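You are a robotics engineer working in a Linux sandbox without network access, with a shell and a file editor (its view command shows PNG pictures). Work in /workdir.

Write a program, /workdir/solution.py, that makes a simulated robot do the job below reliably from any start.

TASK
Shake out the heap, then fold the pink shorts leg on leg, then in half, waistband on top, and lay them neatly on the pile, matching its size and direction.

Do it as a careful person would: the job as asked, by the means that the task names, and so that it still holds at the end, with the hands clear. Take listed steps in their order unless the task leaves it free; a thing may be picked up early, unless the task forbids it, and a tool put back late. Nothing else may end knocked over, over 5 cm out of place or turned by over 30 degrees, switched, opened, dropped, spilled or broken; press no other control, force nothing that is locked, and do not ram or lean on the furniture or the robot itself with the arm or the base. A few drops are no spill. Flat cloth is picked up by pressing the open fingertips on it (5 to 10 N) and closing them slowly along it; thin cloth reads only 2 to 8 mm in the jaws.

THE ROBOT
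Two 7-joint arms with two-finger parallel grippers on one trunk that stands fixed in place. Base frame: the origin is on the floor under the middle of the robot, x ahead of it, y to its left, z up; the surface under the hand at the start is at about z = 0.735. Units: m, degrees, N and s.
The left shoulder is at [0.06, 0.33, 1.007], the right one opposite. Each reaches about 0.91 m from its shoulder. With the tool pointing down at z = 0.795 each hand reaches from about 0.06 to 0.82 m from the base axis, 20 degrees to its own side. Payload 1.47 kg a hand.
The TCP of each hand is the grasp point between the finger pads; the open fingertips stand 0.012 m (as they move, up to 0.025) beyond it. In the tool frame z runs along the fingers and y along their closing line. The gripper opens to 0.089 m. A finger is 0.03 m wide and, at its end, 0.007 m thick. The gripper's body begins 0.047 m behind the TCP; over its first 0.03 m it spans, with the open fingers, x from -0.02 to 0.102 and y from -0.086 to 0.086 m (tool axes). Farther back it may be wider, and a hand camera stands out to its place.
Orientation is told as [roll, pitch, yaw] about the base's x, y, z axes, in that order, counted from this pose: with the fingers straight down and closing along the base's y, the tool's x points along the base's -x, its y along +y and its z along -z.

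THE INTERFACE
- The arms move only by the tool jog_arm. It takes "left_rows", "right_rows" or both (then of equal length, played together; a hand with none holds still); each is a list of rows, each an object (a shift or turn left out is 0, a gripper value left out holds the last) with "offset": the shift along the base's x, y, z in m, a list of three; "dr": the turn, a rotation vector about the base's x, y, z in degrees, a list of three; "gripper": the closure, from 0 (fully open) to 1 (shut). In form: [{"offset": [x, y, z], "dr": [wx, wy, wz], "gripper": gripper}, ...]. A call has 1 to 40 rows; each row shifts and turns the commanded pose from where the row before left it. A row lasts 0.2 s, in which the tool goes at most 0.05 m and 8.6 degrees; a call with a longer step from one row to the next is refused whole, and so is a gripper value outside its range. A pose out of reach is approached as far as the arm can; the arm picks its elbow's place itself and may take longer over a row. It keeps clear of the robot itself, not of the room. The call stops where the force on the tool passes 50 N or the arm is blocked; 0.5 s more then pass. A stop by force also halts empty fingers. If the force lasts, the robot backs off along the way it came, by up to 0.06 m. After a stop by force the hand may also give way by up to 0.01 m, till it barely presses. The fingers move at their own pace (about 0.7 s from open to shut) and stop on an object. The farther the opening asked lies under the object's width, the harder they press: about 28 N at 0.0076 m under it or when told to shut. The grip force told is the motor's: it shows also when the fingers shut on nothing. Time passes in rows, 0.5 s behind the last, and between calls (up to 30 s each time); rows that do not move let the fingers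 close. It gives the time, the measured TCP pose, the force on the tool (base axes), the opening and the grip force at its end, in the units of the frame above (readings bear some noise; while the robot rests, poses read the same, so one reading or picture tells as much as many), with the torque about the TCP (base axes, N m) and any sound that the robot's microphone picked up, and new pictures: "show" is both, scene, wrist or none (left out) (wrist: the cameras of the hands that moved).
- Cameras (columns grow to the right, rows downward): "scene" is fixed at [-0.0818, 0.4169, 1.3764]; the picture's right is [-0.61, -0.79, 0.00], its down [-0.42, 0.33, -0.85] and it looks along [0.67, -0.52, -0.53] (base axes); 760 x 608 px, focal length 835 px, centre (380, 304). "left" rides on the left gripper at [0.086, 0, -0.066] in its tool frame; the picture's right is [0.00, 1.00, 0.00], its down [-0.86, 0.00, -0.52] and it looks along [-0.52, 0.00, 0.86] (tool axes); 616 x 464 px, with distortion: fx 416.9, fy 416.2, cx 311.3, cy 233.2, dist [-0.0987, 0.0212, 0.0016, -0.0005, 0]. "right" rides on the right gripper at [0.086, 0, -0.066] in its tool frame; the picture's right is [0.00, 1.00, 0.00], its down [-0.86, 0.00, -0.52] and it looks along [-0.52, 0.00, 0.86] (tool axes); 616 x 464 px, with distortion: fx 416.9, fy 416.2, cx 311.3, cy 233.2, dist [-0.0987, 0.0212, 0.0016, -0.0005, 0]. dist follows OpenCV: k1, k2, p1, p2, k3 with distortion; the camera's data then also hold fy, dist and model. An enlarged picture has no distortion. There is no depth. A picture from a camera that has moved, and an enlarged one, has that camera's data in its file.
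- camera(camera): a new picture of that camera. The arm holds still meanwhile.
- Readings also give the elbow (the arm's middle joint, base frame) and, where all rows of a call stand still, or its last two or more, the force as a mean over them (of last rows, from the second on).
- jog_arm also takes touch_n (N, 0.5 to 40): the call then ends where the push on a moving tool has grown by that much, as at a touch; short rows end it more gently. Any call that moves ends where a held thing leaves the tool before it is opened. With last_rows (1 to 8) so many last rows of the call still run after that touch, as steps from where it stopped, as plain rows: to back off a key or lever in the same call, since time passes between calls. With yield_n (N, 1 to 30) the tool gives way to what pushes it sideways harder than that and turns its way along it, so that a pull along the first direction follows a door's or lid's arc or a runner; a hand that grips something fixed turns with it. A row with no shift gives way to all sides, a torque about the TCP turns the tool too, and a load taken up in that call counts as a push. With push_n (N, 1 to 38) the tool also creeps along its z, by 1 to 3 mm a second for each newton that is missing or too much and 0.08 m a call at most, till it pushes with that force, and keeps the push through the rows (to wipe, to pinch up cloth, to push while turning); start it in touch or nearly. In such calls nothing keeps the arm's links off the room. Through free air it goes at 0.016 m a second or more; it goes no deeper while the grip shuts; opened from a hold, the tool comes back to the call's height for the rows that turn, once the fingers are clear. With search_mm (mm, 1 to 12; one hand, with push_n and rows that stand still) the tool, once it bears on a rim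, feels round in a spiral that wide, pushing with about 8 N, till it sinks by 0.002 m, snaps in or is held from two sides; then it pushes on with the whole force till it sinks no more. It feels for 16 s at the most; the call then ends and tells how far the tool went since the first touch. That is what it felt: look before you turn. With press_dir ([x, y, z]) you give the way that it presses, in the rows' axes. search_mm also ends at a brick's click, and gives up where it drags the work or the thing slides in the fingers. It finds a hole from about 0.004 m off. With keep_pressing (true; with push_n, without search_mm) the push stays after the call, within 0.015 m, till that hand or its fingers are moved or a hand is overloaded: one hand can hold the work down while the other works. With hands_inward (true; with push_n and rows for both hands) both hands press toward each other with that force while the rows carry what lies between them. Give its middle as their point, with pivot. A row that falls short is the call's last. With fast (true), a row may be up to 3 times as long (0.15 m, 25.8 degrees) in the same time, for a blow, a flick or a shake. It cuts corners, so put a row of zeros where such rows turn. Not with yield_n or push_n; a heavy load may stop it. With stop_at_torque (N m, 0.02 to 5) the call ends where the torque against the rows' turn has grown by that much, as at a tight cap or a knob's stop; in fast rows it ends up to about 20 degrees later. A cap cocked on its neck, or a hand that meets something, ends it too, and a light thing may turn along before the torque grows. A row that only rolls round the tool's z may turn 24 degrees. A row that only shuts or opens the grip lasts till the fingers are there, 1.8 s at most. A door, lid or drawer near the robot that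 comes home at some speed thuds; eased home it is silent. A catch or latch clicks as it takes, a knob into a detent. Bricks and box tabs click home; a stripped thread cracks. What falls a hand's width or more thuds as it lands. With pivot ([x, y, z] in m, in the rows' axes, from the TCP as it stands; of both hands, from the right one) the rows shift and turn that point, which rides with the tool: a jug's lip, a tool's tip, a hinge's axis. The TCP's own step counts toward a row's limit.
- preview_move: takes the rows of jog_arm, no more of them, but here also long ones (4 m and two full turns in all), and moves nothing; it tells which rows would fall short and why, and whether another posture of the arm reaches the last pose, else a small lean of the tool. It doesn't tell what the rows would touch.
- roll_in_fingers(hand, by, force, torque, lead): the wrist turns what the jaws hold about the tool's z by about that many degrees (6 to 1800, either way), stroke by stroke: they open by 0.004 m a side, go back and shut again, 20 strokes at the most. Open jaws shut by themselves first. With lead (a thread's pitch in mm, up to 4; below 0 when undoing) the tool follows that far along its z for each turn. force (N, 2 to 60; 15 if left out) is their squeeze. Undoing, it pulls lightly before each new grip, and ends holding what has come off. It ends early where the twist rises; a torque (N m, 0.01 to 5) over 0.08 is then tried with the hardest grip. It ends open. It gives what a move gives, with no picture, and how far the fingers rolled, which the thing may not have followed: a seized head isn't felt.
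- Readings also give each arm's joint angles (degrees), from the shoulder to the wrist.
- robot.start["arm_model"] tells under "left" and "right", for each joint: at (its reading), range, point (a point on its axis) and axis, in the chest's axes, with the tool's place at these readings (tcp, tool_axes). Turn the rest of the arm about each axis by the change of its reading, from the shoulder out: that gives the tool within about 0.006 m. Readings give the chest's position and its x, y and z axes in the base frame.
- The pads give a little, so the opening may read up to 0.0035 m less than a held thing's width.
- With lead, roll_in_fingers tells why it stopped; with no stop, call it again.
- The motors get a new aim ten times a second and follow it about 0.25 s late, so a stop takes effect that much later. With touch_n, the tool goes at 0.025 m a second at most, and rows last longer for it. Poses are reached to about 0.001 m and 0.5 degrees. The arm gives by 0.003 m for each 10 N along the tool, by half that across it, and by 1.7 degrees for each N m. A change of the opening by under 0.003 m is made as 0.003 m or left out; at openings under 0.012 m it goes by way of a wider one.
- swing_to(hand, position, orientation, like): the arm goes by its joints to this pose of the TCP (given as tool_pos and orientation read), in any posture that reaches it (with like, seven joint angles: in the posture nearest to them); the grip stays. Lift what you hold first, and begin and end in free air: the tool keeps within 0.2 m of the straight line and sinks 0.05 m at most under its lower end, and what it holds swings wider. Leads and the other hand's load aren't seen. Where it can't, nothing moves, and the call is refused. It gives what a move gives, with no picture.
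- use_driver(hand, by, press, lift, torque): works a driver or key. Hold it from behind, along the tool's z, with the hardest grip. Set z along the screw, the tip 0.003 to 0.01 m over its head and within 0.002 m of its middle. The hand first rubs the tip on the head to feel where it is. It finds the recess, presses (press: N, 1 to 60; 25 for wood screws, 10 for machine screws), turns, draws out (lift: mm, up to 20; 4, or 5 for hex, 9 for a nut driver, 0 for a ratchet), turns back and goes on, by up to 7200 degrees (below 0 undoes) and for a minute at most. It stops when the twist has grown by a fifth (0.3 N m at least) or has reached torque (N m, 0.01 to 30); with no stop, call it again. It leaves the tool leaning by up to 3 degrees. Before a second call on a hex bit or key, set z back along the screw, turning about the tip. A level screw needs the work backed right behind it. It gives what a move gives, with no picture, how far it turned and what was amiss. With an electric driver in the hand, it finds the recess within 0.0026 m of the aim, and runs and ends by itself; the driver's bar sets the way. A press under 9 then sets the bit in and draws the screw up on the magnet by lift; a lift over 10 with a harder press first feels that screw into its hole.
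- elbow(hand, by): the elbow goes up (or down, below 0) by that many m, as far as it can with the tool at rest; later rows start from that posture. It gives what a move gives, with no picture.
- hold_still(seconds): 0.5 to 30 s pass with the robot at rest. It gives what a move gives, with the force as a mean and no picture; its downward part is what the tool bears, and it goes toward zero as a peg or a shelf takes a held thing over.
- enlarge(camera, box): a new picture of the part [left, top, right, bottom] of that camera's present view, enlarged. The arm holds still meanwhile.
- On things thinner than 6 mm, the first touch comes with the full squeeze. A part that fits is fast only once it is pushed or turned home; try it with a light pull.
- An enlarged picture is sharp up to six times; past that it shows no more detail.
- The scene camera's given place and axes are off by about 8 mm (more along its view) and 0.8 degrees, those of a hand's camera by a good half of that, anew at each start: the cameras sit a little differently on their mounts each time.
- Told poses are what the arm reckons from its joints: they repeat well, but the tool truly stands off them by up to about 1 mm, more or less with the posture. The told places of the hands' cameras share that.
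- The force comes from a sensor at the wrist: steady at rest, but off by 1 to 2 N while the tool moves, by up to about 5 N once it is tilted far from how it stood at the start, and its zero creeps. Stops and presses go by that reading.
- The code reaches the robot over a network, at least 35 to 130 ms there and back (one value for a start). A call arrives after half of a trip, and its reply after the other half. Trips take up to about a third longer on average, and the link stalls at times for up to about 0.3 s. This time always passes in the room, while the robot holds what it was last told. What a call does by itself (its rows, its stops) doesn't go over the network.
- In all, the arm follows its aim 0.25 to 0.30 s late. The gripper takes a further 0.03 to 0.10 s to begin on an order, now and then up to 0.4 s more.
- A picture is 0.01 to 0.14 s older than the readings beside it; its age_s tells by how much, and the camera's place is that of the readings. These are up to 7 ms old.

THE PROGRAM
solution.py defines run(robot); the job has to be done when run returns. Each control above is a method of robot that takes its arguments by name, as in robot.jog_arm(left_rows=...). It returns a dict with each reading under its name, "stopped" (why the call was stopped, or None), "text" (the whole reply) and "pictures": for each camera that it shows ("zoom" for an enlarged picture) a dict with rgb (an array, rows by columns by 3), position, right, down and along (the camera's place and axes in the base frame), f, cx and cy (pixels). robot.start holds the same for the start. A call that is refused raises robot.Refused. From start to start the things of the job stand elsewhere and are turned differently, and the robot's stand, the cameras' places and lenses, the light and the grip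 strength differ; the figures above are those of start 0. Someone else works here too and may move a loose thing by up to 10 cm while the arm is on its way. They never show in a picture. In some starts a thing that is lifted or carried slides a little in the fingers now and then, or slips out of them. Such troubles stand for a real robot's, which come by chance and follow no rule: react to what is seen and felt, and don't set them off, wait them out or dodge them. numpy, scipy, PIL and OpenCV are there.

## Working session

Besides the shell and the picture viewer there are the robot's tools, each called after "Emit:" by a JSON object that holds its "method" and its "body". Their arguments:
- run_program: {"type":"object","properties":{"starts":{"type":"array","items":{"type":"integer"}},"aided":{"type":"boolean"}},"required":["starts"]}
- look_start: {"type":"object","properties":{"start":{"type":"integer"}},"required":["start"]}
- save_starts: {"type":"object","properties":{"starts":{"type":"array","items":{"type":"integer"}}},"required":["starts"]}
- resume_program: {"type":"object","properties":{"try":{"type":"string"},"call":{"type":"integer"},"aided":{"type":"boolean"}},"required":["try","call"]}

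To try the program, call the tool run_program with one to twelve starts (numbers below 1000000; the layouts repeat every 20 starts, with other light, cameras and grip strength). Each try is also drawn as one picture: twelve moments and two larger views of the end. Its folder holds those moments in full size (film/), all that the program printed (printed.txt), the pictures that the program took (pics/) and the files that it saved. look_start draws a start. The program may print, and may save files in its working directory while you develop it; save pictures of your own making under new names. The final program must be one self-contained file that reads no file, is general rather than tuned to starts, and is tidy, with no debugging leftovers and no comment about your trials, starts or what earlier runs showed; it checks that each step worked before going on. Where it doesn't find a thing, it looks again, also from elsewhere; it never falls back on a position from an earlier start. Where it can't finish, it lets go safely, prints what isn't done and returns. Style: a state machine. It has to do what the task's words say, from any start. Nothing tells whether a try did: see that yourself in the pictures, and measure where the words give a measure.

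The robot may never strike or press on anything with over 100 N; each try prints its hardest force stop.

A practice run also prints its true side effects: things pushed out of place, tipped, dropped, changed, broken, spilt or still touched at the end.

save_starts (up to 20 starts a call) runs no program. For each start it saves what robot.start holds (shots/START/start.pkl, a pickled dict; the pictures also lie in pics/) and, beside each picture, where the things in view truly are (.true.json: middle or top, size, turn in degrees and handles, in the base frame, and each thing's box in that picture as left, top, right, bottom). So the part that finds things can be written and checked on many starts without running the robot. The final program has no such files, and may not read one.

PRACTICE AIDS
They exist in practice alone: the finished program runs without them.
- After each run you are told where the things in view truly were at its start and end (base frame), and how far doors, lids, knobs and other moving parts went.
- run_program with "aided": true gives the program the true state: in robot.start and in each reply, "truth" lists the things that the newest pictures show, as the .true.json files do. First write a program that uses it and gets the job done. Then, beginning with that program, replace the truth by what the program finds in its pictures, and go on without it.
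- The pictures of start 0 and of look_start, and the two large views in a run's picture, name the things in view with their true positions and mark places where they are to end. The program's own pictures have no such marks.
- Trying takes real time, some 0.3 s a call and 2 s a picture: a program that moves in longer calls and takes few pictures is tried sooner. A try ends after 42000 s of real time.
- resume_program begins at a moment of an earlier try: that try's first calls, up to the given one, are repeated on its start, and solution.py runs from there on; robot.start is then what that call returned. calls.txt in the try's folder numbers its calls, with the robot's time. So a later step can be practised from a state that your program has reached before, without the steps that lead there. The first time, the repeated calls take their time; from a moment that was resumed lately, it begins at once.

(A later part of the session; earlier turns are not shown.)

```bash
cd /workdir; cat dev/job.py
```

```text
TABLE_VIEW = camera_pose(LEFT, [0.355, 0.33, 1.485])
TAIL_VIEW = camera_pose(RIGHT, [0.36, 0.06, 1.25], [0, 0.15, -1])
PILE_VIEW = camera_pose(RIGHT, [0.38, -0.10, 1.46])
SPARE_VIEWS = [(RIGHT, PILE_VIEW), (RIGHT, camera_pose(RIGHT, [0.37, -0.17, 1.44], [0.08, 0, -1])),
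               (LEFT, camera_pose(LEFT, [0.355, 0.45, 1.45], [0.1, 0.2, -1]))]

# Pinches to try in turn: the opening, and how far outside the place the outer pad starts.
EDGE_BITES = [(0.042, 0.008), (0.057, -0.01), (0.07, 0.012)]
HEAP_BITES = [(0.06, 0.0), (0.075, -0.018), (0.085, 0.004)]
PLEAT_BITES = [(0.06, 0.03), (0.075, 0.0375), (0.086, 0.043)]

# The hands' way (x, z) from where the hanging cloth first meets the table.
WIDE_LAY = [(0.17, 1.16), (0.20, 1.10), (0.33, 1.04), (0.50, 0.93)]
WAIST_LAY = [(0.18, 1.25), (0.30, 1.15), (0.48, 0.98)]

TIME_LIMIT = 1150
REDO_LIMIT = 650
SETBACK_LIMIT = 12
UNDONE = ["they aren't folded and laid on the pile"]


class Job:
    """The state machine. Each state is a method that returns the next one, or None at the end."""

    def __init__(self, robot):
        self.arms = Arms(robot)
        self.pile = self.plan = self.flat = self.strip = None
        self.tip = self.grips = self.up = self.gap = None
        self.shakes = self.rounds = self.waist_tries = self.hem_tries = 0
        self.faults = UNDONE

    def run(self):
        state, setbacks = self.unwind, 0
        while state and self.arms.readings["t"] < TIME_LIMIT and setbacks < SETBACK_LIMIT:
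            print(state.__name__)
            try:
                state = state()
            except (Setback, ValueError, self.arms.robot.Refused) as trouble:
                print(f"Setback in {state.__name__}: {trouble}")
                setbacks += 1
                self.let_go()
                state = None if state == self.stand_clear else self.look if self.pile else self.find_pile
        if state:
            self.let_go()
        print("Not done with the shorts: " + "; ".join(self.faults) if self.faults else "The shorts are on the pile.")

    def may_redo(self):
        return self.arms.readings["t"] < REDO_LIMIT

    # Seeing

    def view(self, hand, pose):
        """A picture from a pose, with the other hand out of the way unless it holds the cloth."""
        ways = {other: [PARK[other]] for other in BOTH if not self.arms.holds(other)}
        ways[hand] = [pose]
        return self.arms.move(ways, 0.12, opening=FULL_OPENING, show="wrist")["pictures"][hand]

    def chart(self, hand, picture, height=CLOTH, detail=0.0007):
        """A plan of the pink cloth in a picture, sharpened by enlargements to `detail` metres a pixel."""
        pictures, pink = [picture], largest_patch(colour_masks(picture["rgb"])["pink"])
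        if pink.any():
            size = vec(*pink.shape[::-1])
            tile = size * detail * picture["f"] / (picture["position"][2] - height)
            box = cv2.boundingRect(pink)
            first, last = vec(*box[:2]) - 12, vec(*box[:2]) + box[2:] + 12 - tile
            counts = 1 + np.ceil(np.maximum(last - first, 0) / (tile - 16)).astype(int)
            for column in np.linspace(first[0], last[0], counts[0]):
                for row in np.linspace(first[1], last[1], counts[1]):
                    corner = np.clip([column, row], 0, size - tile)
                    pictures.append(self.arms.zoom(hand, [*corner, *(corner + tile)]))
        return Plan(pictures, height)

    def search(self, views, read):
        """What `read` makes of the first view that shows the thing."""
        for hand, pose in views[:-1]:
            try:
                return read(hand, self.view(hand, pose))
            except Setback as trouble:
                print(f"Looking again: {trouble}")
        return read(views[-1][0], self.view(*views[-1]))

    def glance(self, hand, pose):
        return Plan([self.view(hand, pose)], CLOTH)

    # Handling

    def pinch_pose(self, hand, grip, opening, gap, swivel):
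        """The pose for a pinch at an edge, turned by up to `swivel` where that spares a lean."""
        edge, inward, near = grip
        options = []
        for turn in np.linspace(-swivel, swivel, 7):
            way = bearing(heading(inward) + turn)
            middle = edge + way * (opening / 2 - gap)
            yaw = near + wrap(heading(way) - 90 - near, 180)
            pose = reach(hand, *(middle + way * 0.012), TABLE + 0.03, yaw, lean=left_of(way))
            lean = np.linalg.norm(pose[4:])
            pose[:2] = middle - axes_of(pose)[:2, 2] * 0.025 + unit(pose[4:]) * min(lean / 8, 1) * 0.012
            options.append((lean + 0.3 * abs(turn) + 3000 * overreach(hand, pose), pose, way))
        return min(options, key=lambda option: option[0])[1:]

    def pinch(self, grips, bites, swivel=0, thickness=0.0):
        """Press the open fingertips on the cloth and close them along it, till they hold `thickness`.

        A grip is (place, way into the cloth, yaw to stay near). At an edge the inner pad stays
        where it is, and the outer one sweeps the cloth against it."""
        arms = self.arms
        for opening, gap in bites:
            ways, rows = {}, {}
            on_pile = [hand for hand, grip in grips.items() if self.pile.is_under(grip[0] + grip[1] * 0.02, 0.025)]
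            for hand, grip in grips.items():
                pose, way = self.pinch_pose(hand, grip, opening, gap, swivel)
                low = tips_at(pose, opening, PILE_TOP + 0.016 if hand in on_pile else TABLE + 0.011)
                above, here = reach(hand, *low[:2], 0.86, low[3], low[4:]), arms.pose(hand)
                clear = reach(hand, min(low[0], 0.46), (here[1] + low[1]) / 2, 1.04, (here[3] + low[3]) / 2)
                ways[hand] = [clear if here[2] > 1.1 else vec(*here[:2], max(here[2], 0.8), *here[3:]), above, low]
                sweep = [*(way * (opening / 2 - 0.003) / 6 * (bites is EDGE_BITES)), 0.0]
                rows[hand] = [{}] * (14 if on_pile else 5)
                rows[hand] += [{"gripper": closure(opening * k / 6), "offset": sweep} for k in range(5, -1, -1)] + [{}]
            arms.move(ways, [0.12, 0.1, 0.04], opening=opening)
            arms.jog(rows, push_n=7, press_dir=[0, 0, -1])
            grips = {hand: grip for hand, grip in grips.items()
                     if not arms.holds(hand) or arms.opening(hand) < thickness}
            if not grips:
                return
            arms.set_opening(grips, opening)
        raise Setback("the fingers caught too little cloth")

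    def pinch_pair(self, left, right, near):
        """Pinch two edges so that neither wrist has far to turn when the hands come side by side."""
        turn = wrap(90 - heading(left[0] - right[0]))
        self.pinch({LEFT: (*left, near[0] - turn / 2), RIGHT: (*right, near[1] - turn / 2)}, EDGE_BITES, swivel=45)

    def check_hold(self, hands=BOTH):
        if not all(self.arms.holds(hand) for hand in hands):
            raise Setback("the cloth slipped out of the fingers")

    def release(self, outward, height=TABLE + 0.011, stroke=0.04):
        """Open, and leave by skimming outward, which lays over what stood up in the jaws."""
        arms, ways = self.arms, {}
        arms.set_opening(outward, 0.04)
        for hand, way in outward.items():
            here = arms.pose(hand)
            end = tips_at(reach(hand, *(here[:2] + way * stroke), *here[2:4], here[4:]), 0.04, height)
            ways[hand] = [end, reach(hand, *end[:2], height + 0.13, end[3], end[4:])]
        arms.move(ways, [0.015, 0.045])

    def carry(self, way, step, **options):
        """Move both hands through pairs of poses."""
        self.arms.move({hand: [pair[hand] for pair in way] for hand in BOTH}, step, **options)
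        self.check_hold()

    def turn_over(self, ends, height, lead=None):
        """Carry corners in low arcs to places just above the cloth; each end is (place, turn)."""
        tracks = {}
        for hand, (place, turn) in ends.items():
            here = self.arms.pose(hand)
            end = tips_at(reach(hand, *place, TABLE + 0.035, here[3] + turn, lean=vec(1, 0)), 0.004, TABLE + 0.013)
            tracks[hand] = []
            for phase in np.linspace(0, 1, 16)[1:-1]:
                share = ((1 - np.cos(np.pi * phase)) / 2) ** (0.65 if hand == lead else 1)
                pose = shifted(here + (end - here) * share, z=height * np.sin(np.pi * phase))
                tracks[hand].append(reach(hand, *pose[:4], pose[4:]))
            tracks[hand] += [shifted(end, z=0.006), end]
        self.arms.play(tracks)
        self.check_hold(ends)

    def shake_and_trail(self, edge, bites):
        """Hang the shorts by an edge from the left hand, shake them and lay them out in a line toward the left."""
        arms, y, inward = self.arms, max(self.pile.left_edge + 0.06, 0.03), self.plan.inward(edge)
        arms.move({RIGHT: [shifted(PARK[RIGHT], y=np.clip(edge[1] - 0.08, -0.2, 0))]}, 0.1)
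        self.pinch({LEFT: (edge + inward * 0.025 * self.pile.is_under(edge, 0.03), inward, 180)}, bites, swivel=45)
        here = arms.pose(LEFT)
        arms.move({LEFT: [reach(LEFT, *here[:2], here[2] + 0.06, here[3], here[4:]), reach(LEFT, 0.4, 0.25, 1.15),
                          reach(LEFT, 0.37, y + 0.1, 1.48)]}, [0.04, 0.1, 0.1])
        self.check_hold([LEFT])
        top = reach(LEFT, 0.37, y, 1.485)
        arms.play({LEFT: [shifted(top, z=z) for z in (-0.02, -0.13, -0.01, -0.13, -0.01, -0.13, 0, 0)]})
        way = [reach(LEFT, 0.37, y + s, 1.485 - s * 0.96) for s in (0.15, 0.35, 0.7)]
        arms.move({LEFT: way + [reach(LEFT, 0.37, y + 0.77, TABLE + 0.05)]}, [0.06, 0.075, 0.075, 0.045])
        self.check_hold([LEFT])

    def shake_and_lay(self, middle, lay):
        """Lift the shorts with both hands, pull them taut, shake them and lay them away from the robot.

        `middle` gives the y of the middle between the hands for a distance between them."""
        arms = self.arms
        start = {hand: arms.pose(hand) for hand in BOTH}
        span = start[LEFT][:2] - start[RIGHT][:2]
        width = np.linalg.norm(span) - 0.015
        yaw = {hand: side * np.clip(side * (start[hand][3] + wrap(90 - heading(span))), 60, 280)
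               for hand, side in SIDE.items()}

        def pair(x, z, tilt=0.0):
            return {hand: reach(hand, x, middle(width) + side * width / 2, z, yaw[hand], (tilt, 0))
                    for hand, side in SIDE.items()}

        high, stretch = pair(0.34, 1.27), np.clip(0.74 - width, 0.005, 0.18)
        high[LEFT][4:] = reach(LEFT, *shifted(high[LEFT], y=stretch)[:3])[4:]
        lifted = {hand: reach(hand, *pose[:2], pose[2] + 0.06, pose[3], pose[4:]) for hand, pose in start.items()}
        self.carry([lifted, pair(0.42, 1.03), high], [0.04, 0.09, 0.09])
        arms.move({LEFT: [shifted(arms.pose(LEFT), y=stretch)]}, 0.005, touch_n=2.5)
        width = arms.pose(LEFT)[1] - arms.pose(RIGHT)[1] - 0.003
        self.carry([pair(0.32, 1.29), pair(0.39, 1.24)] * 3 + [pair(0.32, 1.29)], [0.06] + [0.12] * 6)
        down = {hand: tips_at(pose, 0.004, TABLE + 0.012) for hand, pose in pair(0.68, TABLE + 0.04, 15).items()}
        way = [pair(x, z, max(0.0, 40 * (x - 0.3))) for x, z in lay + [(0.65, TABLE + 0.08)]]
        self.carry(way + [down], [0.06] + [0.046] * len(lay) + [0.03])

    def lay_wide(self):
        """Lay the shorts out between two far corners, which bares the waistband."""
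        edge = self.pile.left_edge
        self.shake_and_lay(lambda width: max(0.05, edge + (0.07 if width > 0.55 else 0.13)) + width / 2, WIDE_LAY)
        self.release({LEFT: bearing(70), RIGHT: bearing(-50)})

    def let_go(self):
        """Put down whatever is held, on the free table, and draw both hands back."""
        arms = self.arms

        def withdraw(hand):
            arms.set_opening([hand], 0.06)
            here = arms.pose(hand)
            above = reach(hand, *here[:2], max(here[2], TABLE + 0.15), here[3], here[4:])
            arms.move({hand: [above, PARK[hand]]}, [0.04, 0.1])

        def put_down(hands):
            poses = {hand: arms.pose(hand) for hand in hands}
            shift = vec(0.45, 0.27) - np.mean([pose[:2] for pose in poses.values()], axis=0)
            arms.move({hand: [reach(hand, *(pose[:2] + shift), z, pose[3]) for z in (max(pose[2], 1.1), TABLE + 0.11)]
                       for hand, pose in poses.items()})

        holding = [hand for hand in BOTH if arms.holds(hand) and arms.pose(hand)[2] > TABLE + 0.16]
        steps = [(withdraw, hand) for hand in BOTH if hand not in holding]
        steps += [(put_down, holding)] * bool(holding) + [(withdraw, hand) for hand in holding]
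        for step, hands in steps:
            try:
                step(hands)
            except (Setback, arms.robot.Refused) as trouble:
                print(f"Setback while letting go: {trouble}")

    # States

    def unwind(self):
        """Turn both wrists the way that their joints allow."""
        self.arms.move({hand: [vec(*PARK[hand][:3], 90 * side, 0, 0)] for hand, side in SIDE.items()}, 0.1)
        return self.find_pile

    def find_pile(self):
        self.arms.untwist()
        self.pile = self.search(SPARE_VIEWS[:2], lambda hand, picture: Pile(picture))
        return self.look

    def look(self):
        """See how the shorts lie, and choose the next step by it."""
        self.plan = plan = self.search([(LEFT, TABLE_VIEW)] + SPARE_VIEWS, self.chart)
        self.arms.move({RIGHT: [PARK[RIGHT]]}, 0.1)
        self.arms.untwist()
        if not self.shakes or plan.area < 0.105:
            return self.shake_heap
        self.flat = flat = Flat(plan)
        if (flat.is_spread() and abs(heading(flat.up)) < 12 and within(flat.top[0], 0.66, 0.77)
                and within(flat.crotch[1], self.pile.left_edge + 0.315, 0.38)):
            return self.spread_legs
        seam, ways = plan.band()
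        self.grips = plan.band_grips(seam, ways)
        if len(self.grips) == 2 and dist(self.grips[0][0], self.grips[1][0]) > 0.235 and self.waist_tries < 3:
            return self.take_waist
        if np.ptp(plan.outline[:, 1]) > 0.56 and np.ptp(plan.outline[:, 0]) > 0.3 and self.hem_tries < 2:
            return self.take_hems
        self.tip = plan.sharpest_tip(seam)
        return self.take_tip if self.rounds % 2 else self.shake_heap

    def shake_heap(self):
        """Shake the shorts out by any edge."""
        plan = self.plan
        edge = plan.farthest(bearing((20, 100, 60, 150)[self.shakes % 4]))
        if edge[0] > 0.72 or edge[1] < self.pile.left_edge + 0.05:
            edge = plan.farthest(bearing(90))
        self.shakes += 1
        self.shake_and_trail(edge, HEAP_BITES)
        self.release({LEFT: vec(0, 1)}, TABLE + 0.025, 0.03)
        self.plan = self.glance(LEFT, TABLE_VIEW)
        self.tip = self.plan.farthest(vec(0, -1))
        return self.take_tip

    def take_tip(self):
        """Hang the shorts by a corner, so that the opposite one trails last."""
        self.rounds += 1
        self.waist_tries = self.hem_tries = 0
        self.shake_and_trail(self.tip, EDGE_BITES)
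        return self.take_tail

    def take_tail(self):
        """Take the trailing corner too. A short trail means that the left hand holds no far corner."""
        self.plan = self.glance(RIGHT, TAIL_VIEW)
        self.tip = self.plan.farthest(vec(0, -1))
        if dist(self.tip, self.arms.pose(LEFT)[:2]) < 0.53 and self.rounds % 3:
            self.release({LEFT: vec(0, 1)}, TABLE + 0.025, 0.03)
            self.arms.move({LEFT: [PARK[LEFT]]}, 0.1)
            return self.take_tip
        self.pinch({RIGHT: (self.tip, self.plan.inward(self.tip), -180)}, EDGE_BITES, swivel=45)
        self.lay_wide()
        return self.look

    def take_hems(self):
        """Lay the shorts out anew by both outer hem corners.

        A notch in the far edge is the crotch, between the hems. A straight far edge is a diagonal,
        and the hem of the leg that hangs from its waist corner is nearest to the robot."""
        self.hem_tries += 1
        plan = self.plan
        left, right = (plan.farthest(bearing(65 * side)) for side in SIDE.values())
        middle, near = (left + right) / 2, plan.farthest(vec(-1, 0))
        if plan.covers(middle) or dist(plan.nearest(middle), middle) < 0.04:
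            left, right = (left, near) if near[1] < middle[1] else (near, right)
        self.pinch_pair((left, plan.inward(left)), (right, plan.inward(right)), (180, -180))
        self.lay_wide()
        return self.look

    def take_waist(self):
        """Shake the shorts out by both ends of the waistband and lay them flat."""
        self.waist_tries += 1
        right, left = sorted(self.grips, key=lambda grip: heading(grip[0] + vec(0.3, 0)))
        self.pinch_pair(left, right, (160, -160 if dist(left[0], right[0]) > 0.265 else -200))
        self.shake_and_lay(lambda width: max(0.27, self.pile.left_edge + 0.35), WAIST_LAY)
        self.release({hand: vec(1, 0) for hand in BOTH}, stroke=0.05)
        return self.look

    def spread_legs(self):
        """Draw the hems apart till the legs lie smooth, each as wide of the middle as the pile is wide."""
        flat, arms = self.flat, self.arms
        self.up = up = unit(flat.up + unit(flat.top - flat.crotch))
        grips, places = {}, {}
        for hand, side in SIDE.items():
            seam = unit(flat.waist[hand] - flat.hem[hand])
            edge = self.plan.nearest(flat.hem[hand] + seam * 0.02 + left_of(seam) * side * 0.02)
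            grips[hand] = (edge, -left_of(seam) * side, REST_YAW[hand])
            width = min(self.pile.size[1] + 0.012, dist(flat.hem[hand], flat.inner_hem[hand]) + 0.069)
            aside = width - abs((flat.waist[hand] - flat.top) @ left_of(up))
            drop = np.sqrt((dist(edge, flat.waist[hand]) - 0.005) ** 2 - aside ** 2)
            places[hand] = flat.waist[hand] + left_of(up) * side * aside - up * drop
        self.pinch(grips, EDGE_BITES, swivel=15)
        here = {hand: arms.pose(hand) for hand in BOTH}
        ends = {hand: tips_at(reach(hand, *places[hand], *here[hand][2:4], here[hand][4:]), 0.004, TABLE + 0.011)
                for hand in BOTH}
        self.carry([{hand: shifted((here[hand] + ends[hand]) / 2, z=0.012) for hand in BOTH}, ends], 0.012)
        self.release({RIGHT: -left_of(up)}, stroke=0.02)
        inseam = (flat.crotch - (places[LEFT] + places[RIGHT]) / 2) @ up
        self.gap = flat.crotch - up * (inseam - 0.04) + left_of(up) * 0.02
        return self.hand_over

    def hand_over(self):
        """Bring the left hem between the legs, where the right hand can reach it."""
        self.arms.move({RIGHT: [vec(0.36, -0.05, 0.9, -180, 0, 0)]}, 0.1)
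        self.turn_over({LEFT: (self.gap, 32)}, 0.09)
        self.release({LEFT: -left_of(self.up)}, stroke=0.025)
        return self.fold_legs

    def fold_legs(self):
        """Lay the left leg on the right one, by its waist corner and its hem corner."""
        plan, up, left = self.glance(LEFT, TABLE_VIEW), self.up, left_of(self.up)
        self.arms.untwist()
        flat = Flat(plan)
        seam = unit(flat.waist[LEFT] - self.gap)
        inward, inside = left_of(seam), self.gap + left_of(seam) * 0.015 + seam * 0.005
        side = plan.edge_from(inside, -inward, 0.06) if plan.covers(inside) else None
        hem = None if side is None else plan.edge_from(side + inward * 0.012, -seam, 0.07)
        if hem is None:
            raise Setback("the hem's corner doesn't lie between the legs")
        self.pinch({LEFT: (flat.waist[LEFT] - up * 0.02 + left * 0.002, -left, 180),
                    RIGHT: (hem + seam * 0.02 - inward * 0.012, inward, -180)}, EDGE_BITES)
        lower_seam = unit(flat.waist[RIGHT] - flat.hem[RIGHT])
        self.turn_over({LEFT: (flat.waist[RIGHT] - up * 0.015 + left * 0.017, 0),
                        RIGHT: (flat.hem[RIGHT] + lower_seam * 0.02 + left_of(lower_seam) * 0.018,
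                                wrap(heading(lower_seam) - heading(seam)))}, 0.1, lead=RIGHT)
        self.release({hand: -left for hand in BOTH}, TABLE + 0.017, 0.035)
        return self.check_strip

    def check_strip(self):
        """See that leg lies on leg, and where the pile is now."""
        self.arms.tuck_elbow()
        self.arms.move({LEFT: [reach(LEFT, 0.5, 0.35, 0.98)], RIGHT: [PARK[RIGHT]]}, 0.1)
        self.arms.untwist()
        self.pile, self.plan = self.search(SPARE_VIEWS[:2], lambda hand, picture: (
            Pile(picture), self.chart(hand, picture, CLOTH + 0.003)))
        self.strip = Strip(self.plan, self.up)
        faults = self.strip.faults(self.pile)
        if not faults or not self.may_redo():
            return self.fold_in_half
        print("Beginning again: " + "; ".join(faults))
        return self.shake_heap

    def fold_in_half(self):
        """Lift the shorts where they are to fold, and lay them on the pile with the waistband on top."""
        strip, pile, arms = self.strip, self.pile, self.arms
        depth, yaw = pile.size[0] - 0.011, {LEFT: 266, RIGHT: -90}
        offsets = {LEFT: 0.033, RIGHT: strip.edges(depth)[1] - 0.02}
        self.pinch({hand: (strip.place(depth, offsets[hand]), -strip.up, yaw[hand]) for hand in BOTH},
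                   PLEAT_BITES, thickness=0.005)
        offsets[RIGHT] = offsets[LEFT] + dist(*(arms.pose(hand)[:2] for hand in BOTH))

        def pair(place, z, up, tilt=0.0):
            return {hand: reach(hand, *(place - left_of(up) * offsets[hand]), z,
                                min(yaw[hand] + heading(up), yaw[LEFT]), up * tilt) for hand in BOTH}

        start, up = strip.place(depth, 0), bearing(heading(pile.up) - 1.6)
        end = pile.middle + left_of(up) * (strip.width / 2 - 0.011) - up * (pile.size[0] / 2 - 0.029)
        self.carry([pair(start, 0.9, strip.up), pair(start, 1.07, strip.up, 10)], 0.04)
        arms.tuck_elbow()
        self.carry([pair((start + end + up * 0.26) / 2, 1.08, up, 25), pair(end + up * 0.26, 1.055, up, 42)], 0.04)
        arms.tuck_elbow()
        self.carry([pair(end + up * 0.19, 0.995, up, 35), pair(end + up * 0.03, 0.84, up, 5)], [0.03, 0.035])
        down = {hand: tips_at(pose, 0.008, PILE_TOP + 0.018) for hand, pose in pair(end, PILE_TOP + 0.04, up).items()}
        self.carry([down], 0.012, touch_n=12)
        self.release({hand: -up for hand in BOTH}, PILE_TOP + 0.02, 0.035)
        return self.check_result

    def check_result(self):
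        """Measure the shorts against the pile, and begin again if they aren't neat."""
        self.arms.move({LEFT: [reach(LEFT, 0.42, 0.2, 1.0, 230)], RIGHT: [reach(RIGHT, 0.42, -0.25, 1.0, -130)]}, 0.1)
        self.plan = self.chart(RIGHT, self.view(RIGHT, PILE_VIEW), PILE_TOP + 0.014, 0.0006)
        self.faults = self.pile.faults(self.plan)
        if not self.faults or not self.may_redo():
            return self.stand_clear
        print("Beginning again: " + "; ".join(self.faults))
        self.faults = UNDONE
        return self.shake_heap

    def stand_clear(self):
        """End with both hands high above the table."""
        self.arms.move({LEFT: [TABLE_VIEW]}, 0.1)


def run(robot):
    Job(robot).run()
```

```bash
cd /workdir; cat dev/sight.py
```

```text
CELL = 0.001
MAP_CORNER = vec(0.86, 0.92)
MAP_SIZE = (700, 1460)
BAND_WIDTH = 0.039
CLOTH = TABLE + 0.007
PILE_TOP = TABLE + 0.032
TABLE_EDGE = 0.19


def to_cells(points):
    return ((MAP_CORNER - points) / CELL)[..., ::-1]


def to_places(cells):
    return MAP_CORNER - np.asarray(cells, float)[..., ::-1] * CELL


class Plan:
    """The table seen from straight above, put together from a picture and its enlargements."""

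    def __init__(self, pictures, height, colour="pink"):
        self.rgb = np.zeros(MAP_SIZE + (3,), np.uint8)
        self.shade = np.zeros(MAP_SIZE, np.float32)
        rows, columns = np.mgrid[1.5:MAP_SIZE[0]:4, 1.5:MAP_SIZE[1]:4]
        places = to_places(np.dstack([columns, rows]))
        for picture in pictures:
            pixels = to_pixels(picture, places, height).reshape(places.shape).astype(np.float32)
            pixels = cv2.resize(pixels, MAP_SIZE[::-1])
            seen = cv2.inRange(pixels, (2, 2), tuple(float(v - 3) for v in picture["rgb"].shape[1::-1])) > 0
            rgb = cv2.remap(picture["rgb"], pixels, None, cv2.INTER_CUBIC)
            if picture is not pictures[0]:
                seen &= rgb.max(2) < GLARE
            rgb = rgb[seen].astype(np.float32)
            if picture is not pictures[0] and seen.any():
                rgb *= self.rgb[seen].mean(0) / rgb.mean(0)
            self.rgb[seen] = np.clip(rgb, 0, 255)
            self.shade[seen] = np.log(rgb.sum(1) + 10)
        self.colours = colour_masks(self.rgb)
        patch = largest_patch(cv2.morphologyEx(self.colours[colour], cv2.MORPH_CLOSE, np.ones((5, 5))))
        outlines = cv2.findContours(patch, cv2.RETR_EXTERNAL, cv2.CHAIN_APPROX_NONE)[0]
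        if not outlines or len(outlines[0]) < 200:
            raise Setback(f"no {colour} cloth is in view")
        self.mask = cv2.drawContours(patch, outlines, 0, 1, cv2.FILLED)
        self.outline = to_places(outlines[0][:, 0])
        self.points = to_places(np.argwhere(self.mask[::3, ::3])[:, ::-1] * 3)
        self.area = float(self.mask.sum()) * CELL ** 2

    def covers(self, places):
        columns, rows = np.moveaxis(np.round(to_cells(places)).astype(int), -1, 0)
        return self.mask[np.clip(rows, 0, MAP_SIZE[0] - 1), np.clip(columns, 0, MAP_SIZE[1] - 1)] > 0

    def farthest(self, way):
        return self.outline[np.argmax(self.outline @ way)]

    def nearest(self, place):
        return self.outline[np.argmin(np.linalg.norm(self.outline - place, axis=1))]

    def inward(self, place, radius=0.06):
        """The direction from a place on the outline into the cloth."""
        return unit(self.points[np.linalg.norm(self.points - place, axis=1) < radius].mean(0) - place)

    def sharpest_tip(self, away_from):
        """The most pointed corner of the outline, preferably not near some places."""
        tips = cv2.convexHull(self.outline.astype(np.float32))[:, 0].astype(float)
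        cost = [np.sum(np.linalg.norm(self.points - tip, axis=1) < 0.08)
                + 400 * np.any(np.linalg.norm(away_from - tip, axis=1) < 0.09) for tip in tips]
        return tips[np.argmin(cost)]

    def creases(self):
        """The area of sharp shading away from the outline."""
        slope = np.hypot(*np.gradient(cv2.GaussianBlur(self.shade, (0, 0), 2.5)))
        return float(np.sum(slope[cv2.erode(self.mask, np.ones((41, 41))) > 0] > 0.03)) * CELL ** 2

    def is_bleached(self):
        """Whether there is too much glare on the cloth for its seams to show."""
        return bool(np.mean(self.rgb[self.mask > 0].max(1) >= GLARE) > 0.2)

    def longest_flap(self):
        """How far anything narrow sticks out of the cloth's body."""
        body = cv2.morphologyEx(self.mask, cv2.MORPH_OPEN, cv2.getStructuringElement(cv2.MORPH_ELLIPSE, (51, 51)))
        return float(cv2.distanceTransform(1 - body, cv2.DIST_L2, 3)[self.mask > 0].max()) * CELL

    def edge_from(self, place, way, limit=0.4):
        """Where a walk from a place leaves the cloth, or None."""
        walk = place + np.outer(np.arange(0, limit, CELL), way)
        outside = ~self.covers(walk)
        return walk[np.argmax(outside)] if outside.any() else None

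    def band_marks(self):
        """Points of the waistband's seam, and for each the direction toward the band's free edge.

        The seam is a dark line between two rows of stitches. A third row, 24 mm to one side,
        tells it from the other seams."""
        middle, radius = cv2.minEnclosingCircle(to_cells(self.outline).astype(np.float32))
        size = int(2 * radius) + 70
        places, ways = [], []
        for angle in range(0, 180, 6):
            turn = cv2.getRotationMatrix2D(middle, angle, 1.0)
            turn[:, 2] += size / 2 - vec(*middle)
            back = cv2.invertAffineTransform(turn)
            line = cv2.sepFilter2D(cv2.warpAffine(self.shade, turn, (size, size)), -1,
                                   cv2.getGaussianKernel(21, 4.5), vec(1, 1, 0, -4, 0, 1, 1) / 4)
            rows, columns = np.nonzero(line[30:-30] > 0.03)
            found = to_places(np.c_[columns, rows + 30] @ back[:, :2].T + back[:, 2])
            profiles = line[rows[:, None] + np.arange(61), columns[:, None]]
            for sign in (1, -1):
                across, way = profiles[:, ::sign], -sign * back[::-1, 1]
                third = across[:, 52:57].max(1)
                good = ((across[:, 30] >= across[:, 24:37].max(1))
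                        & (np.minimum(across[:, 24:26].max(1), across[:, 35:37].max(1)) > 0.012)
                        & (third > 0.016) & (third < 0.08) & (abs(across[:, 42:49]).max(1) < 0.6 * third)
                        & self.covers(found - way * 0.008) & self.covers(found + way * 0.028))
                places += list(found[good])
                ways += [way] * int(good.sum())
        return np.reshape(places, (-1, 2)), np.reshape(ways, (-1, 2))

    def band(self):
        """The longest run of the waistband's seam and the runs in line with it, in order from right to left."""
        places, ways = self.band_marks()
        if len(places) < 30:
            return places[:0], ways[:0]
        places, ways = places[::2], ways[::2]
        steps = places[:, None] - places
        lengths = np.linalg.norm(steps, axis=2)
        aside = abs(np.sum(steps * (ways[:, None] + ways), axis=2)) / 2
        linked = (lengths < 0.09) & (aside < 0.003 + 0.15 * lengths) & (ways @ ways.T > 0.9 - 3 * lengths)
        backed = (linked & (lengths < 0.015)).sum(1) >= 8
        labels = connected_components(linked & backed & backed[:, None])[1]
        sizes = np.bincount(labels)
        longest = labels == np.argmax(sizes)
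        way = unit(ways[longest].mean(0))
        in_line = np.all(abs((places - places[longest].mean(0)) @ frame_of(way)) < (0.11, 0.32), axis=1)
        run = np.flatnonzero(longest | (in_line & (ways @ way > 0.5) & (sizes[labels] >= 10)))
        run = run[np.argsort(places[run] @ left_of(way))]
        near = (linked & (lengths < 0.025))[np.ix_(run, run)]
        return places[run], np.array([unit(way) for way in near @ ways[run]])

    def band_grips(self, places, ways):
        """The two outermost places where the waistband's edge lies bare, each with the way inward."""
        grips = []
        for sign in (1, -1):
            for place, way in list(zip(places, ways))[::-sign][::3]:
                along = left_of(way) * sign
                side = self.edge_from(place + way * 0.02, along, 0.065)
                place = place - along * 0.015 if side is None else side - way * 0.02 - along * 0.018
                edge = self.edge_from(place + way * 0.02, way, 0.05)
                if edge is not None:
                    depth = np.clip((edge - place) @ way, BAND_WIDTH - 0.012, BAND_WIDTH + 0.008)
                    grips.append((place + way * depth, -way))
                    break
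        return grips


class Flat:
    """Landmarks of shorts that lie spread out with the waistband away from the robot."""

    def __init__(self, plan):
        self.waist = {hand: plan.farthest(bearing(30 * side)) for hand, side in SIDE.items()}
        self.hem = {hand: plan.farthest(bearing(130 * side)) for hand, side in SIDE.items()}
        self.top = (self.waist[LEFT] + self.waist[RIGHT]) / 2
        first, last = (np.argmin(np.linalg.norm(plan.outline - self.hem[hand], axis=1)) for hand in BOTH)
        inseam = np.roll(plan.outline, -first, 0)[:(last - first) % len(plan.outline) + 1]
        self.up = left_of(unit(self.waist[RIGHT] - self.waist[LEFT]))
        fork = int(np.argmax(inseam @ self.up))
        self.crotch = inseam[inseam @ self.up >= inseam[fork] @ self.up - 0.012].mean(0)
        self.inner_hem = {hand: leg[np.argmax(leg @ bearing(-130 * SIDE[hand]))]
                          for hand, leg in ((LEFT, inseam[:fork + 1]), (RIGHT, inseam[fork:]))}
        self.area = plan.area

    def is_spread(self):
        """Whether the outline is that of shorts with nothing folded over or tucked under."""
        return (within(dist(*self.waist.values()), 0.33, 0.40) and within(self.area, 0.213, 0.25)
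                and within((self.top - self.crotch) @ frame_of(self.up), (0.265, -0.03), (0.315, 0.03))
                and all(within(dist(self.waist[hand], self.hem[hand]), 0.45, 0.51)
                        and within(dist(self.hem[hand], self.inner_hem[hand]), 0.22, 0.28)
                        and within(dist(self.crotch, self.inner_hem[hand]), 0.165, 0.21) for hand in BOTH))


class Pile:
    """The pile's rectangle; `up` points from its fold to its waistband."""

    def __init__(self, picture):
        outline = Plan([picture], PILE_TOP, "blue").outline
        middle, _, angle = cv2.minAreaRect(outline.astype(np.float32))
        self.middle = vec(*middle)
        axes = [bearing(angle + 90 * k) for k in range(4)]
        self.up = min(axes, key=lambda up: np.max((outline - self.middle) @ (up - left_of(up))))
        for _ in range(2):
            frame = frame_of(self.up)
            along, across = ((outline - self.middle) @ frame).T
            fold = (along < along.min() + 0.02) & (abs(across - 0.015) < 0.1)
            side = (across > across.max() - 0.02) & (abs(along) < 0.1)
            self.size = vec(np.ptp(along), np.ptp(across))
            if min(fold.sum(), side.sum()) < 100 or not within(self.size, (0.25, 0.28), (0.3, 0.335)):
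                raise Setback("the pile doesn't show whole")
            slope = np.polyfit(along[side], across[side], 1)[0] - np.polyfit(across[fold], along[fold], 1)[0]
            self.middle = self.middle + frame @ vec(along.max() + along.min(), across.max() + across.min()) / 2
            self.up = unit(frame @ vec(1, slope / 2))
        self.left_edge = outline[:, 1].max()
        if abs(heading(self.up)) > 45:
            raise Setback("the pile's waistband isn't on its far side")

    def local(self, places):
        return (places - self.middle) @ frame_of(self.up)

    def is_under(self, place, margin):
        return bool(np.all(abs(self.local(place)) < self.size / 2 + margin))

    def faults(self, plan):
        """What is wrong with the folded shorts on the pile."""
        spots, (seam, ways) = self.local(plan.outline), plan.band()
        low, high = spots.min(0), spots.max(0)
        overhang = np.array([high, -low]) - self.size / 2
        band_on_top = (len(seam) > 20 and unit(ways.mean(0)) @ self.up > 0.97
                       and np.median(self.local(seam)[:, 0]) > high[0] - 0.075)
        bare = to_places(np.argwhere(plan.colours["blue"])[:, ::-1])
        checks = {
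            "their edges aren't over the pile's": within(overhang, [(-0.018, -0.018), (-0.018, -0.008)], 0.015),
            "the pile shows beside them": np.sum(bare[:, 0] > TABLE_EDGE + 0.01) * CELL ** 2 < 0.012,
            "their size isn't the pile's": within(high - low - self.size, (-0.014, -0.006), 0.025),
            "they aren't square": plan.area > 0.79 * np.prod(self.size),
            "something sticks out": plan.longest_flap() < 0.025,
            "they aren't smooth": plan.creases() < 0.006,
            "the waistband doesn't show on top": band_on_top or (plan.is_bleached() and len(seam) <= 20),
        }
        return [fault for fault, fine in checks.items() if not fine]


class Strip:
    """Shorts folded leg on leg: `corner` is where the middle fold meets the waistband's edge."""

    def __init__(self, plan, up):
        self.plan, self.up = plan, up
        for _ in range(2):
            frame = frame_of(self.up)
            along, across = (plan.outline @ frame).T
            depth = np.percentile(along, 94) - along
            fold = (depth > 0.03) & (depth < 0.25) & (across > across.max() - 0.07)
            if fold.sum() < 100:
                raise Setback("the middle fold doesn't show")
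            self.corner = frame @ vec(np.percentile(along, 94), np.median(across[fold]))
            self.up = unit(frame @ vec(1, np.polyfit(along[fold], across[fold], 1)[0]))
        self.spots = (self.corner - plan.outline) @ frame_of(self.up)
        self.length, self.width = self.spots.max(0)
        self.skew = wrap(heading(self.up) - heading(up))

    def place(self, depth, offset):
        return self.corner - self.up * depth - left_of(self.up) * offset

    def edges(self, depth):
        """How far the left and the right edge are from the fold's line, at a depth below the waistband's edge."""
        offsets = self.spots[np.argsort(abs(self.spots[:, 0] - depth))[:16], 1]
        return offsets.min(), offsets.max()

    def faults(self, pile):
        """What is wrong with this fold."""
        checks = {
            "leg doesn't lie on leg": (abs(self.skew) < 8 and within(self.length, 0.45, 0.495)
                                       and within(self.plan.area, 0.105, 0.13)),
            "the fold misses the crotch": self.edges(0.02)[1] < 0.212 and self.edges(0.36)[0] > 0.005,
            "their width isn't the pile's": within(self.width - pile.size[1], -0.003, 0.035),
            "they aren't smooth": self.plan.creases() < 0.006,
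        }
        return [fault for fault, fine in checks.items() if not fine]
```

```bash
cd /workdir; cat dev/arms.py; cat /tmp/sl3.py; cat dev/t_u.py
```

```text
"""Shake out the heaped pink shorts, fold them leg on leg and in half, and lay them on the pile.

The job is a state machine (class Job):

  find_pile, look       see the pile and the shorts with the hand cameras
  shake_heap            hang the heap from one hand, shake it and trail it across the table
  take_tip, take_tail   take the corners that trail last, shake the shorts and lay them out wide
  take_hems             the same by both hems, if the waistband doesn't lie bare yet
  take_waist            shake them by both ends of the waistband and lay them flat
  spread_legs           smooth the legs to the pile's width
  hand_over, fold_legs  lay the left leg on the right one
  check_strip           see that leg lies on leg
  fold_in_half          lift them at the fold and lay them on the pile, waistband on top
  check_result          measure them against the pile
  stand_clear           end with the hands out of the way

A step that fails raises Setback: the hands let go, and `look` chooses the way on.
"""
import cv2
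import numpy as np
from scipy.sparse.csgraph import connected_components
from scipy.spatial.transform import Rotation

LEFT, RIGHT = "left", "right"
BOTH = (LEFT, RIGHT)
SIDE = {LEFT: 1, RIGHT: -1}
TABLE = 0.735
SHOULDER = {LEFT: np.array([0.06, 0.33, 1.007]), RIGHT: np.array([0.06, -0.33, 1.007])}
REST_YAW = {LEFT: 180.0, RIGHT: -180.0}
PARK = {LEFT: np.array([0.42, 0.52, 1.05, 180, 0, 0]), RIGHT: np.array([0.42, -0.14, 1.05, -180, 0, 0])}
PARK_JOINTS = {LEFT: [16, -18, -37, 117, -11, 77, -17], RIGHT: [25, -14, 2, 118, 0, 76, 27]}
TWIST_RANGE = {LEFT: (-65, 45), RIGHT: (-8, 18)}
FULL_OPENING = 0.089
TOOL_DOWN = np.diag([-1.0, 1.0, -1.0])
CAMERA_PLACE = np.array([0.086, 0.0, -0.066])
CAMERA_AXES = np.array([[0, -0.8563, -0.5165], [1, 0, 0], [0, -0.5165, 0.8563]])
WRIST_SPAN = (0.21, 0.625)
GLARE = 250


def vec(*values):
    return np.array(values, float)


def unit(v):
    return np.asarray(v, float) / (np.linalg.norm(v) + 1e-12)


def dist(a, b):
    return float(np.linalg.norm(np.subtract(a, b)))


def left_of(v):
    return vec(-v[1], v[0])


def heading(v):
    return float(np.degrees(np.arctan2(v[1], v[0])))


def bearing(angle):
    return vec(np.cos(np.radians(angle)), np.sin(np.radians(angle)))


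def frame_of(up):
    return np.column_stack([up, left_of(up)])


def within(values, low, high):
    return bool(np.all((np.array(low) < values) & (values < np.array(high))))


def wrap(angle, period=360.0):
    return (angle + period / 2) % period - period / 2


# A pose is [x, y, z, yaw, tilt toward +x, tilt toward +y], in metres and degrees.

def tilt_rotation(tilt):
    return Rotation.from_rotvec([tilt[1], -tilt[0], 0], degrees=True)


def axes_of(pose):
    turn = tilt_rotation(pose[4:]) * Rotation.from_euler("z", pose[3], degrees=True)
    return turn.as_matrix() @ TOOL_DOWN


def pose_of(place, axes, near_yaw):
    tilt = np.degrees(np.arccos(np.clip(-axes[2, 2], -1, 1))) * unit(axes[:2, 2])
    level = tilt_rotation(tilt).as_matrix().T @ axes @ TOOL_DOWN
    return vec(*place, near_yaw + wrap(heading(level[:, 0]) - near_yaw), *tilt)


def shifted(pose, x=0.0, y=0.0, z=0.0):
    return pose + vec(x, y, z, 0, 0, 0)


def overreach(hand, pose):
    """By how much a pose puts the wrist joint too far from the shoulder, or too near it."""
    along = tilt_rotation(pose[4:]).apply([0, 0, -1.0])
    arm = pose[:3] - 0.247 * along - SHOULDER[hand]
    span = np.hypot(arm @ along, dist(arm, (arm @ along) * along) - 0.076)
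    return max(span - WRIST_SPAN[1], WRIST_SPAN[0] - span, 0.0)


def reach(hand, x, y, z, yaw=None, tilt=(0.0, 0.0), lean=None):
    """The pose at a place, leaning as little as will keep the wrist within its span."""
    lean = unit(vec(x, y) - SHOULDER[hand][:2]) if lean is None else lean
    yaw = REST_YAW[hand] if yaw is None else yaw
    best, least = None, np.inf
    for angle in sorted(range(-75, 76, 2), key=abs):
        pose = vec(x, y, z, yaw, *(tilt + lean * (angle - np.sign(angle))))
        excess = overreach(hand, pose)
        if not excess:
            return pose
        if excess < least:
            best, least = pose, excess
    return best


def camera_pose(hand, place, along=(0, 0, -1.0)):
    """The pose that puts a hand's camera at a place, with +x up in its picture."""
    along = unit(along)
    down = unit(vec(-1, 0, 0) + along * along[0])
    axes = np.column_stack([np.cross(down, along), down, along]) @ CAMERA_AXES.T
    return pose_of(place - axes @ CAMERA_PLACE, axes, REST_YAW[hand])


def finger_length(opening):
    """How far the fingertips stand beyond the TCP."""
    swing = (opening - 0.018) / 0.11
    return 0.055 * np.sqrt(1 - swing ** 2) - 0.030


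def tips_at(pose, opening, height):
    """The pose raised or lowered so that its lowest fingertip corner is at a height."""
    up = axes_of(pose)[2]
    drop = 0.015 * abs(up[0]) + (opening / 2 + 0.007) * abs(up[1]) - finger_length(opening) * up[2]
    return vec(pose[0], pose[1], height + drop, *pose[3:])


def closure(opening):
    return float(1 - opening / FULL_OPENING)


class Setback(Exception):
    """A step didn't work, and the state of the cloth has to be found anew."""


class Arms:
    """Pose bookkeeping and the moves that everything else is made of."""

    def __init__(self, robot):
        self.robot = robot
        self.readings = dict(robot.start)
        self.yaw = {LEFT: self.readings["left_joint angles"][6] + 160,
                    RIGHT: -self.readings["right_joint angles"][6] - 160}

    def pose(self, hand):
        turn = Rotation.from_euler("xyz", self.readings[hand + "_orientation"], degrees=True)
        return pose_of(self.readings[hand + "_tool_pos"], turn.as_matrix() @ TOOL_DOWN, self.yaw[hand])

    def opening(self, hand):
        return self.readings[hand + "_grip_width"]

    def holds(self, hand):
        return 0.0008 < self.opening(hand) < 0.025

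    def jog(self, rows, **options):
        reply = self.robot.jog_arm(**{hand + "_rows": rows[hand] for hand in rows}, **options)
        self.readings.update(reply)
        for hand in rows:
            self.yaw[hand] = self.pose(hand)[3]
        stop = reply.get("stopped") or ""
        if stop and "as much as was asked" not in stop:
            raise Setback(stop)
        if "out of reach" in reply["text"]:
            raise Setback("a pose was out of reach")
        return reply

    def play(self, tracks, opening=None, **options):
        """Go through lists of poses, one pose a row."""
        rows = {hand: [] for hand in tracks}
        for hand, track in tracks.items():
            for here, there in zip([self.pose(hand)] + list(track), track):
                turn = Rotation.from_matrix(axes_of(there) @ axes_of(here).T).as_rotvec(degrees=True)
                row = {"offset": (there - here)[:3].round(5).tolist(), "dr": turn.round(3).tolist()}
                if opening is not None:
                    row["gripper"] = closure(opening)
                if dist(there[:3], here[:3]) > 0.0499 or np.linalg.norm(turn) > 8.55:
                    options["fast"] = True
                rows[hand].append(row)
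        count = len(next(iter(rows.values())))
        for first in range(0, count, 40):
            part = {hand: rows[hand][first:first + 40] for hand in rows}
            if "fall short" in self.robot.preview_move(**{hand + "_rows": part[hand] for hand in part})["text"]:
                raise Setback("a pose would be out of reach")
            reply = self.jog(part, **options)
            for hand, track in tracks.items():
                self.yaw[hand] = track[min(first + 40, count) - 1][3]
            if reply.get("stopped"):
                break
        return reply

    def move(self, ways, step=0.048, **options):
        """Go through waypoints in step with each other; step is the length of a row on each leg."""
        ways = {hand: [self.pose(hand)] + list(way) for hand, way in ways.items()}
        tracks = {hand: [] for hand in ways}
        legs = len(next(iter(ways.values()))) - 1
        for leg, length in enumerate(np.broadcast_to(step, legs)):
            turn = 8.2 if length < 0.05 else min(22.0, 220 * length)
            changes = {hand: way[leg + 1] - way[leg] for hand, way in ways.items()}
            count = int(np.ceil(max(max(np.linalg.norm(c[:3]) / length, np.linalg.norm(c[3:]) / turn, 0.1)
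                                    for c in changes.values())))
            for hand, change in changes.items():
                tracks[hand] += [ways[hand][leg] + change * (k + 1) / count for k in range(count)]
        return self.play(tracks, **options)

    def set_opening(self, hands, opening):
        return self.jog({hand: [{"gripper": closure(opening)}] for hand in hands})

    def tuck_elbow(self):
        """Keep the right elbow away from the wall."""
        if self.readings["right_elbow"][1] < -0.42:
            self.readings.update(self.robot.elbow(hand=RIGHT, by=0.1))

    def untwist(self):
        """Bring an arm whose elbow has crept round back to its usual posture, clear of the wall."""
        for hand in BOTH:
            if not within(self.readings[hand + "_joint angles"][2], *TWIST_RANGE[hand]):
                self.move({hand: [PARK[hand]]}, 0.1)
                try:
                    self.readings.update(self.robot.swing_to(hand=hand, position=PARK[hand][:3].tolist(),
                                                             orientation=[0, 0, 180], like=PARK_JOINTS[hand]))
                except self.robot.Refused as refusal:
                    print(f"The {hand} arm keeps its posture: {refusal}")

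    def zoom(self, hand, box):
        return self.robot.enlarge(camera=hand, box=[int(v) for v in box])["pictures"]["zoom"]


def to_pixels(picture, points, height):
    """Where points of a level plane show in a picture."""
    points = np.reshape(points, (-1, 2))
    axes = np.column_stack([picture["right"], picture["down"], picture["along"]])
    seen = (np.c_[points, np.full(len(points), height)] - picture["position"]) @ axes
    x, y = np.clip(seen[:, :2] / np.maximum(seen[:, 2:], 1e-3), -1.5, 1.5).T
    k1, k2, p1, p2, _ = picture.get("dist", [0] * 5)
    r = x * x + y * y
    bend = 1 + k1 * r + k2 * r * r
    bent = np.c_[x * bend + 2 * p1 * x * y + p2 * (r + 2 * x * x), y * bend + 2 * p2 * x * y + p1 * (r + 2 * y * y)]
    return bent * (picture["f"], picture.get("fy", picture["f"])) + (picture["cx"], picture["cy"])


def colour_masks(rgb):
    """Where a picture is pink and where it is blue.

    Hues count against the table, the yellowest thing in view, except where glare bleaches it."""
    red, green, blue = cv2.split(np.log(cv2.GaussianBlur(rgb, (0, 0), 0.8).astype(np.float32) + 4))
    redness, blueness, light = red - green, blue - green, np.maximum(red, blue)
    lit, glare = light > np.percentile(light, 90) - 1.45, light > np.log(GLARE + 4)
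    table = lit & (blueness <= np.percentile(blueness[lit], 30))
    redder, bluer = redness - np.median(redness[table]), blueness - np.median(blueness[table])
    pink = np.where(glare, np.minimum(redness, blueness) > 0.025, (bluer + 0.6 * redder > 0.22) & (redder > -0.01))
    blue = np.where(glare, redness < -0.06, (redder < -0.15) & (bluer > 0.2))
    return {"pink": (pink & lit).astype(np.uint8), "blue": (blue & lit).astype(np.uint8)}


def largest_patch(mask):
    count, labels, stats, _ = cv2.connectedComponentsWithStats(cv2.morphologyEx(mask, cv2.MORPH_OPEN, np.ones((3, 3))))
    if count < 2:
        return np.zeros_like(mask)
    return (labels == 1 + np.argmax(stats[1:, cv2.CC_STAT_AREA])).astype(np.uint8)
import pickle,numpy as np,itertools
N,R=pickle.load(open('/tmp/sl.pkl','rb')); D={k:np.array([r[k] for r in R]) for k in R[0]}
D['chord']=D['e42']-D['e02']; D['low']=D['e42']-D['e26']
print(len(N),{k:(round(v.mean(),1),round(v.std(),1)) for k,v in D.items()})
F=['dw','wa','ha','e02','e26','chord','low','ln','hd']
for y in ('left','far','near','rdw','oL','oR','mL','rdd','oN','oF'):
    out=[]
    for n in (1,2):
        best=[]
        for fs in itertools.combinations(F,n):
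            X=np.c_[np.ones(len(N)),np.array([D[f]-D[f].mean() for f in fs]).T]; w=np.linalg.lstsq(X,D[y],rcond=None)[0]; best.append((round(np.std(D[y]-X@w),2),fs,w[1:].round(2).tolist()))
        out+=sorted(best)[:3 if n==1 else 2]
    X=np.c_[np.ones(len(N)),D['dw']-D['dw'].mean()]; w=np.linalg.lstsq(X,D[y],rcond=None)[0]
    print(y,'sd %.1f'%D[y].std(),'dw slope %.2f'%w[1],' '.join(f'{a} {b}{c};' for a,b,c in out))
"""Unaided runs: every strip and result picture, measured. usage: out-kind(result|strip|last) cols runs..."""
import sys; sys.path.insert(0,'/workdir/dev')
from lib import *
def views(d):
    out=[]
    for f in sorted(glob.glob(d+'/pics/*_right.png')):
        j=json.load(open(f[:-4]+'.json'))
        if j['position'][2]>1.42 and j['position'][1]<0 and int(os.path.basename(f)[:3])>20: out.append(f)
    return out
def tl(f):
    n=int(os.path.basename(f)[:3]); d=os.path.dirname(f); fs=[f]
    while os.path.exists(f'{d}/{n+1:03d}_zoom.png'): n+=1; fs.append(f'{d}/{n:03d}_zoom.png')
    return [load(g) for g in fs]
def told(d):
    st=int(d.split('start')[-1].split('_')[0])%20
    for s in [st]+list(range(100+st,220,20)):
        for cam in ('scene','right','left'):
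            f=f'shots/{s}/pics/000_{cam}.true.json'
            if os.path.exists(f):
                p=[t for t in json.load(open(f))['things'] if 'folded' in t['name'] and t['centre'][2]>0.75]
                if p: return p[0]
if __name__=='__main__':
  kind,cols=sys.argv[1],int(sys.argv[2]); ims=[]; r=lambda v:np.round(np.array(v)*1000).astype(int).tolist()
  for d in sys.argv[3:]:
    pile=None; vs=views(d); T=told(d)
    for f in vs:
        ps=tl(f)
        try: P=Plan(ps,CLOTH+0.003)
        except Setback: continue
        if P.points[:,1].mean()>0:
            try: pile=Pile(ps[0]); t=Strip(P,vec(1,0))
            except Setback as e: print(name(f),e); continue
            if kind!='last': print(name(f),'strip skew %.1f'%t.skew,'len,w,dw',r([t.length,t.width,t.width-pile.size[1]]),'area,crease',r([P.area,P.creases()]),'e',r([t.edges(0.02)[1],t.edges(0.36)[0]]),t.faults(pile))
            if kind=='strip': ims.append(crop(np.clip(P.rgb*min(3,150/np.median(P.rgb[P.mask>0])),0,255).astype(np.uint8),name(f)+' dw %d'%(1000*(t.width-pile.size[1]))+'\n'+' '.join(x[:14] for x in t.faults(pile)),0.78,0.16,0.4,-0.1,0.62))
        elif pile and (kind!='last' or f==vs[-1]):
            P=Plan(ps,PILE_TOP+0.014); s=pile.local(P.outline); lo,hi=s.min(0),s.max(0)
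            print(name(f),'  RESULT size',r(hi-lo),'pile',r(pile.size),'over far,left',r(hi-pile.size/2),'near,right',r(-lo-pile.size/2),'area,crease,flap',r([P.area,P.creases(),P.longest_flap()]),pile.faults(P))
            if kind!='strip':
                im=np.clip(P.rgb*min(3,150/np.median(P.rgb[P.mask>0])),0,255).astype(np.uint8); F=frame_of(pile.up); Q=[pile.middle+F@(pile.size/2*k) for k in ((1,1),(1,-1),(-1,-1),(-1,1))]
                for i in range(4): seg(im,Q[i],Q[(i+1)%4],(255,255,0),1)
                c=np.round(pile.middle,2); big=np.pad(im,((0,0),(0,0),(0,0))); ims.append(cv2.resize(crop(big,name(f)+'\n'+' '.join(x[:12] for x in pile.faults(P)),c[0]+0.21,c[0]-0.21,c[1]+0.22,c[1]-0.22,1.0),(440,420)))
  if ims: sheet(ims,cols)
```

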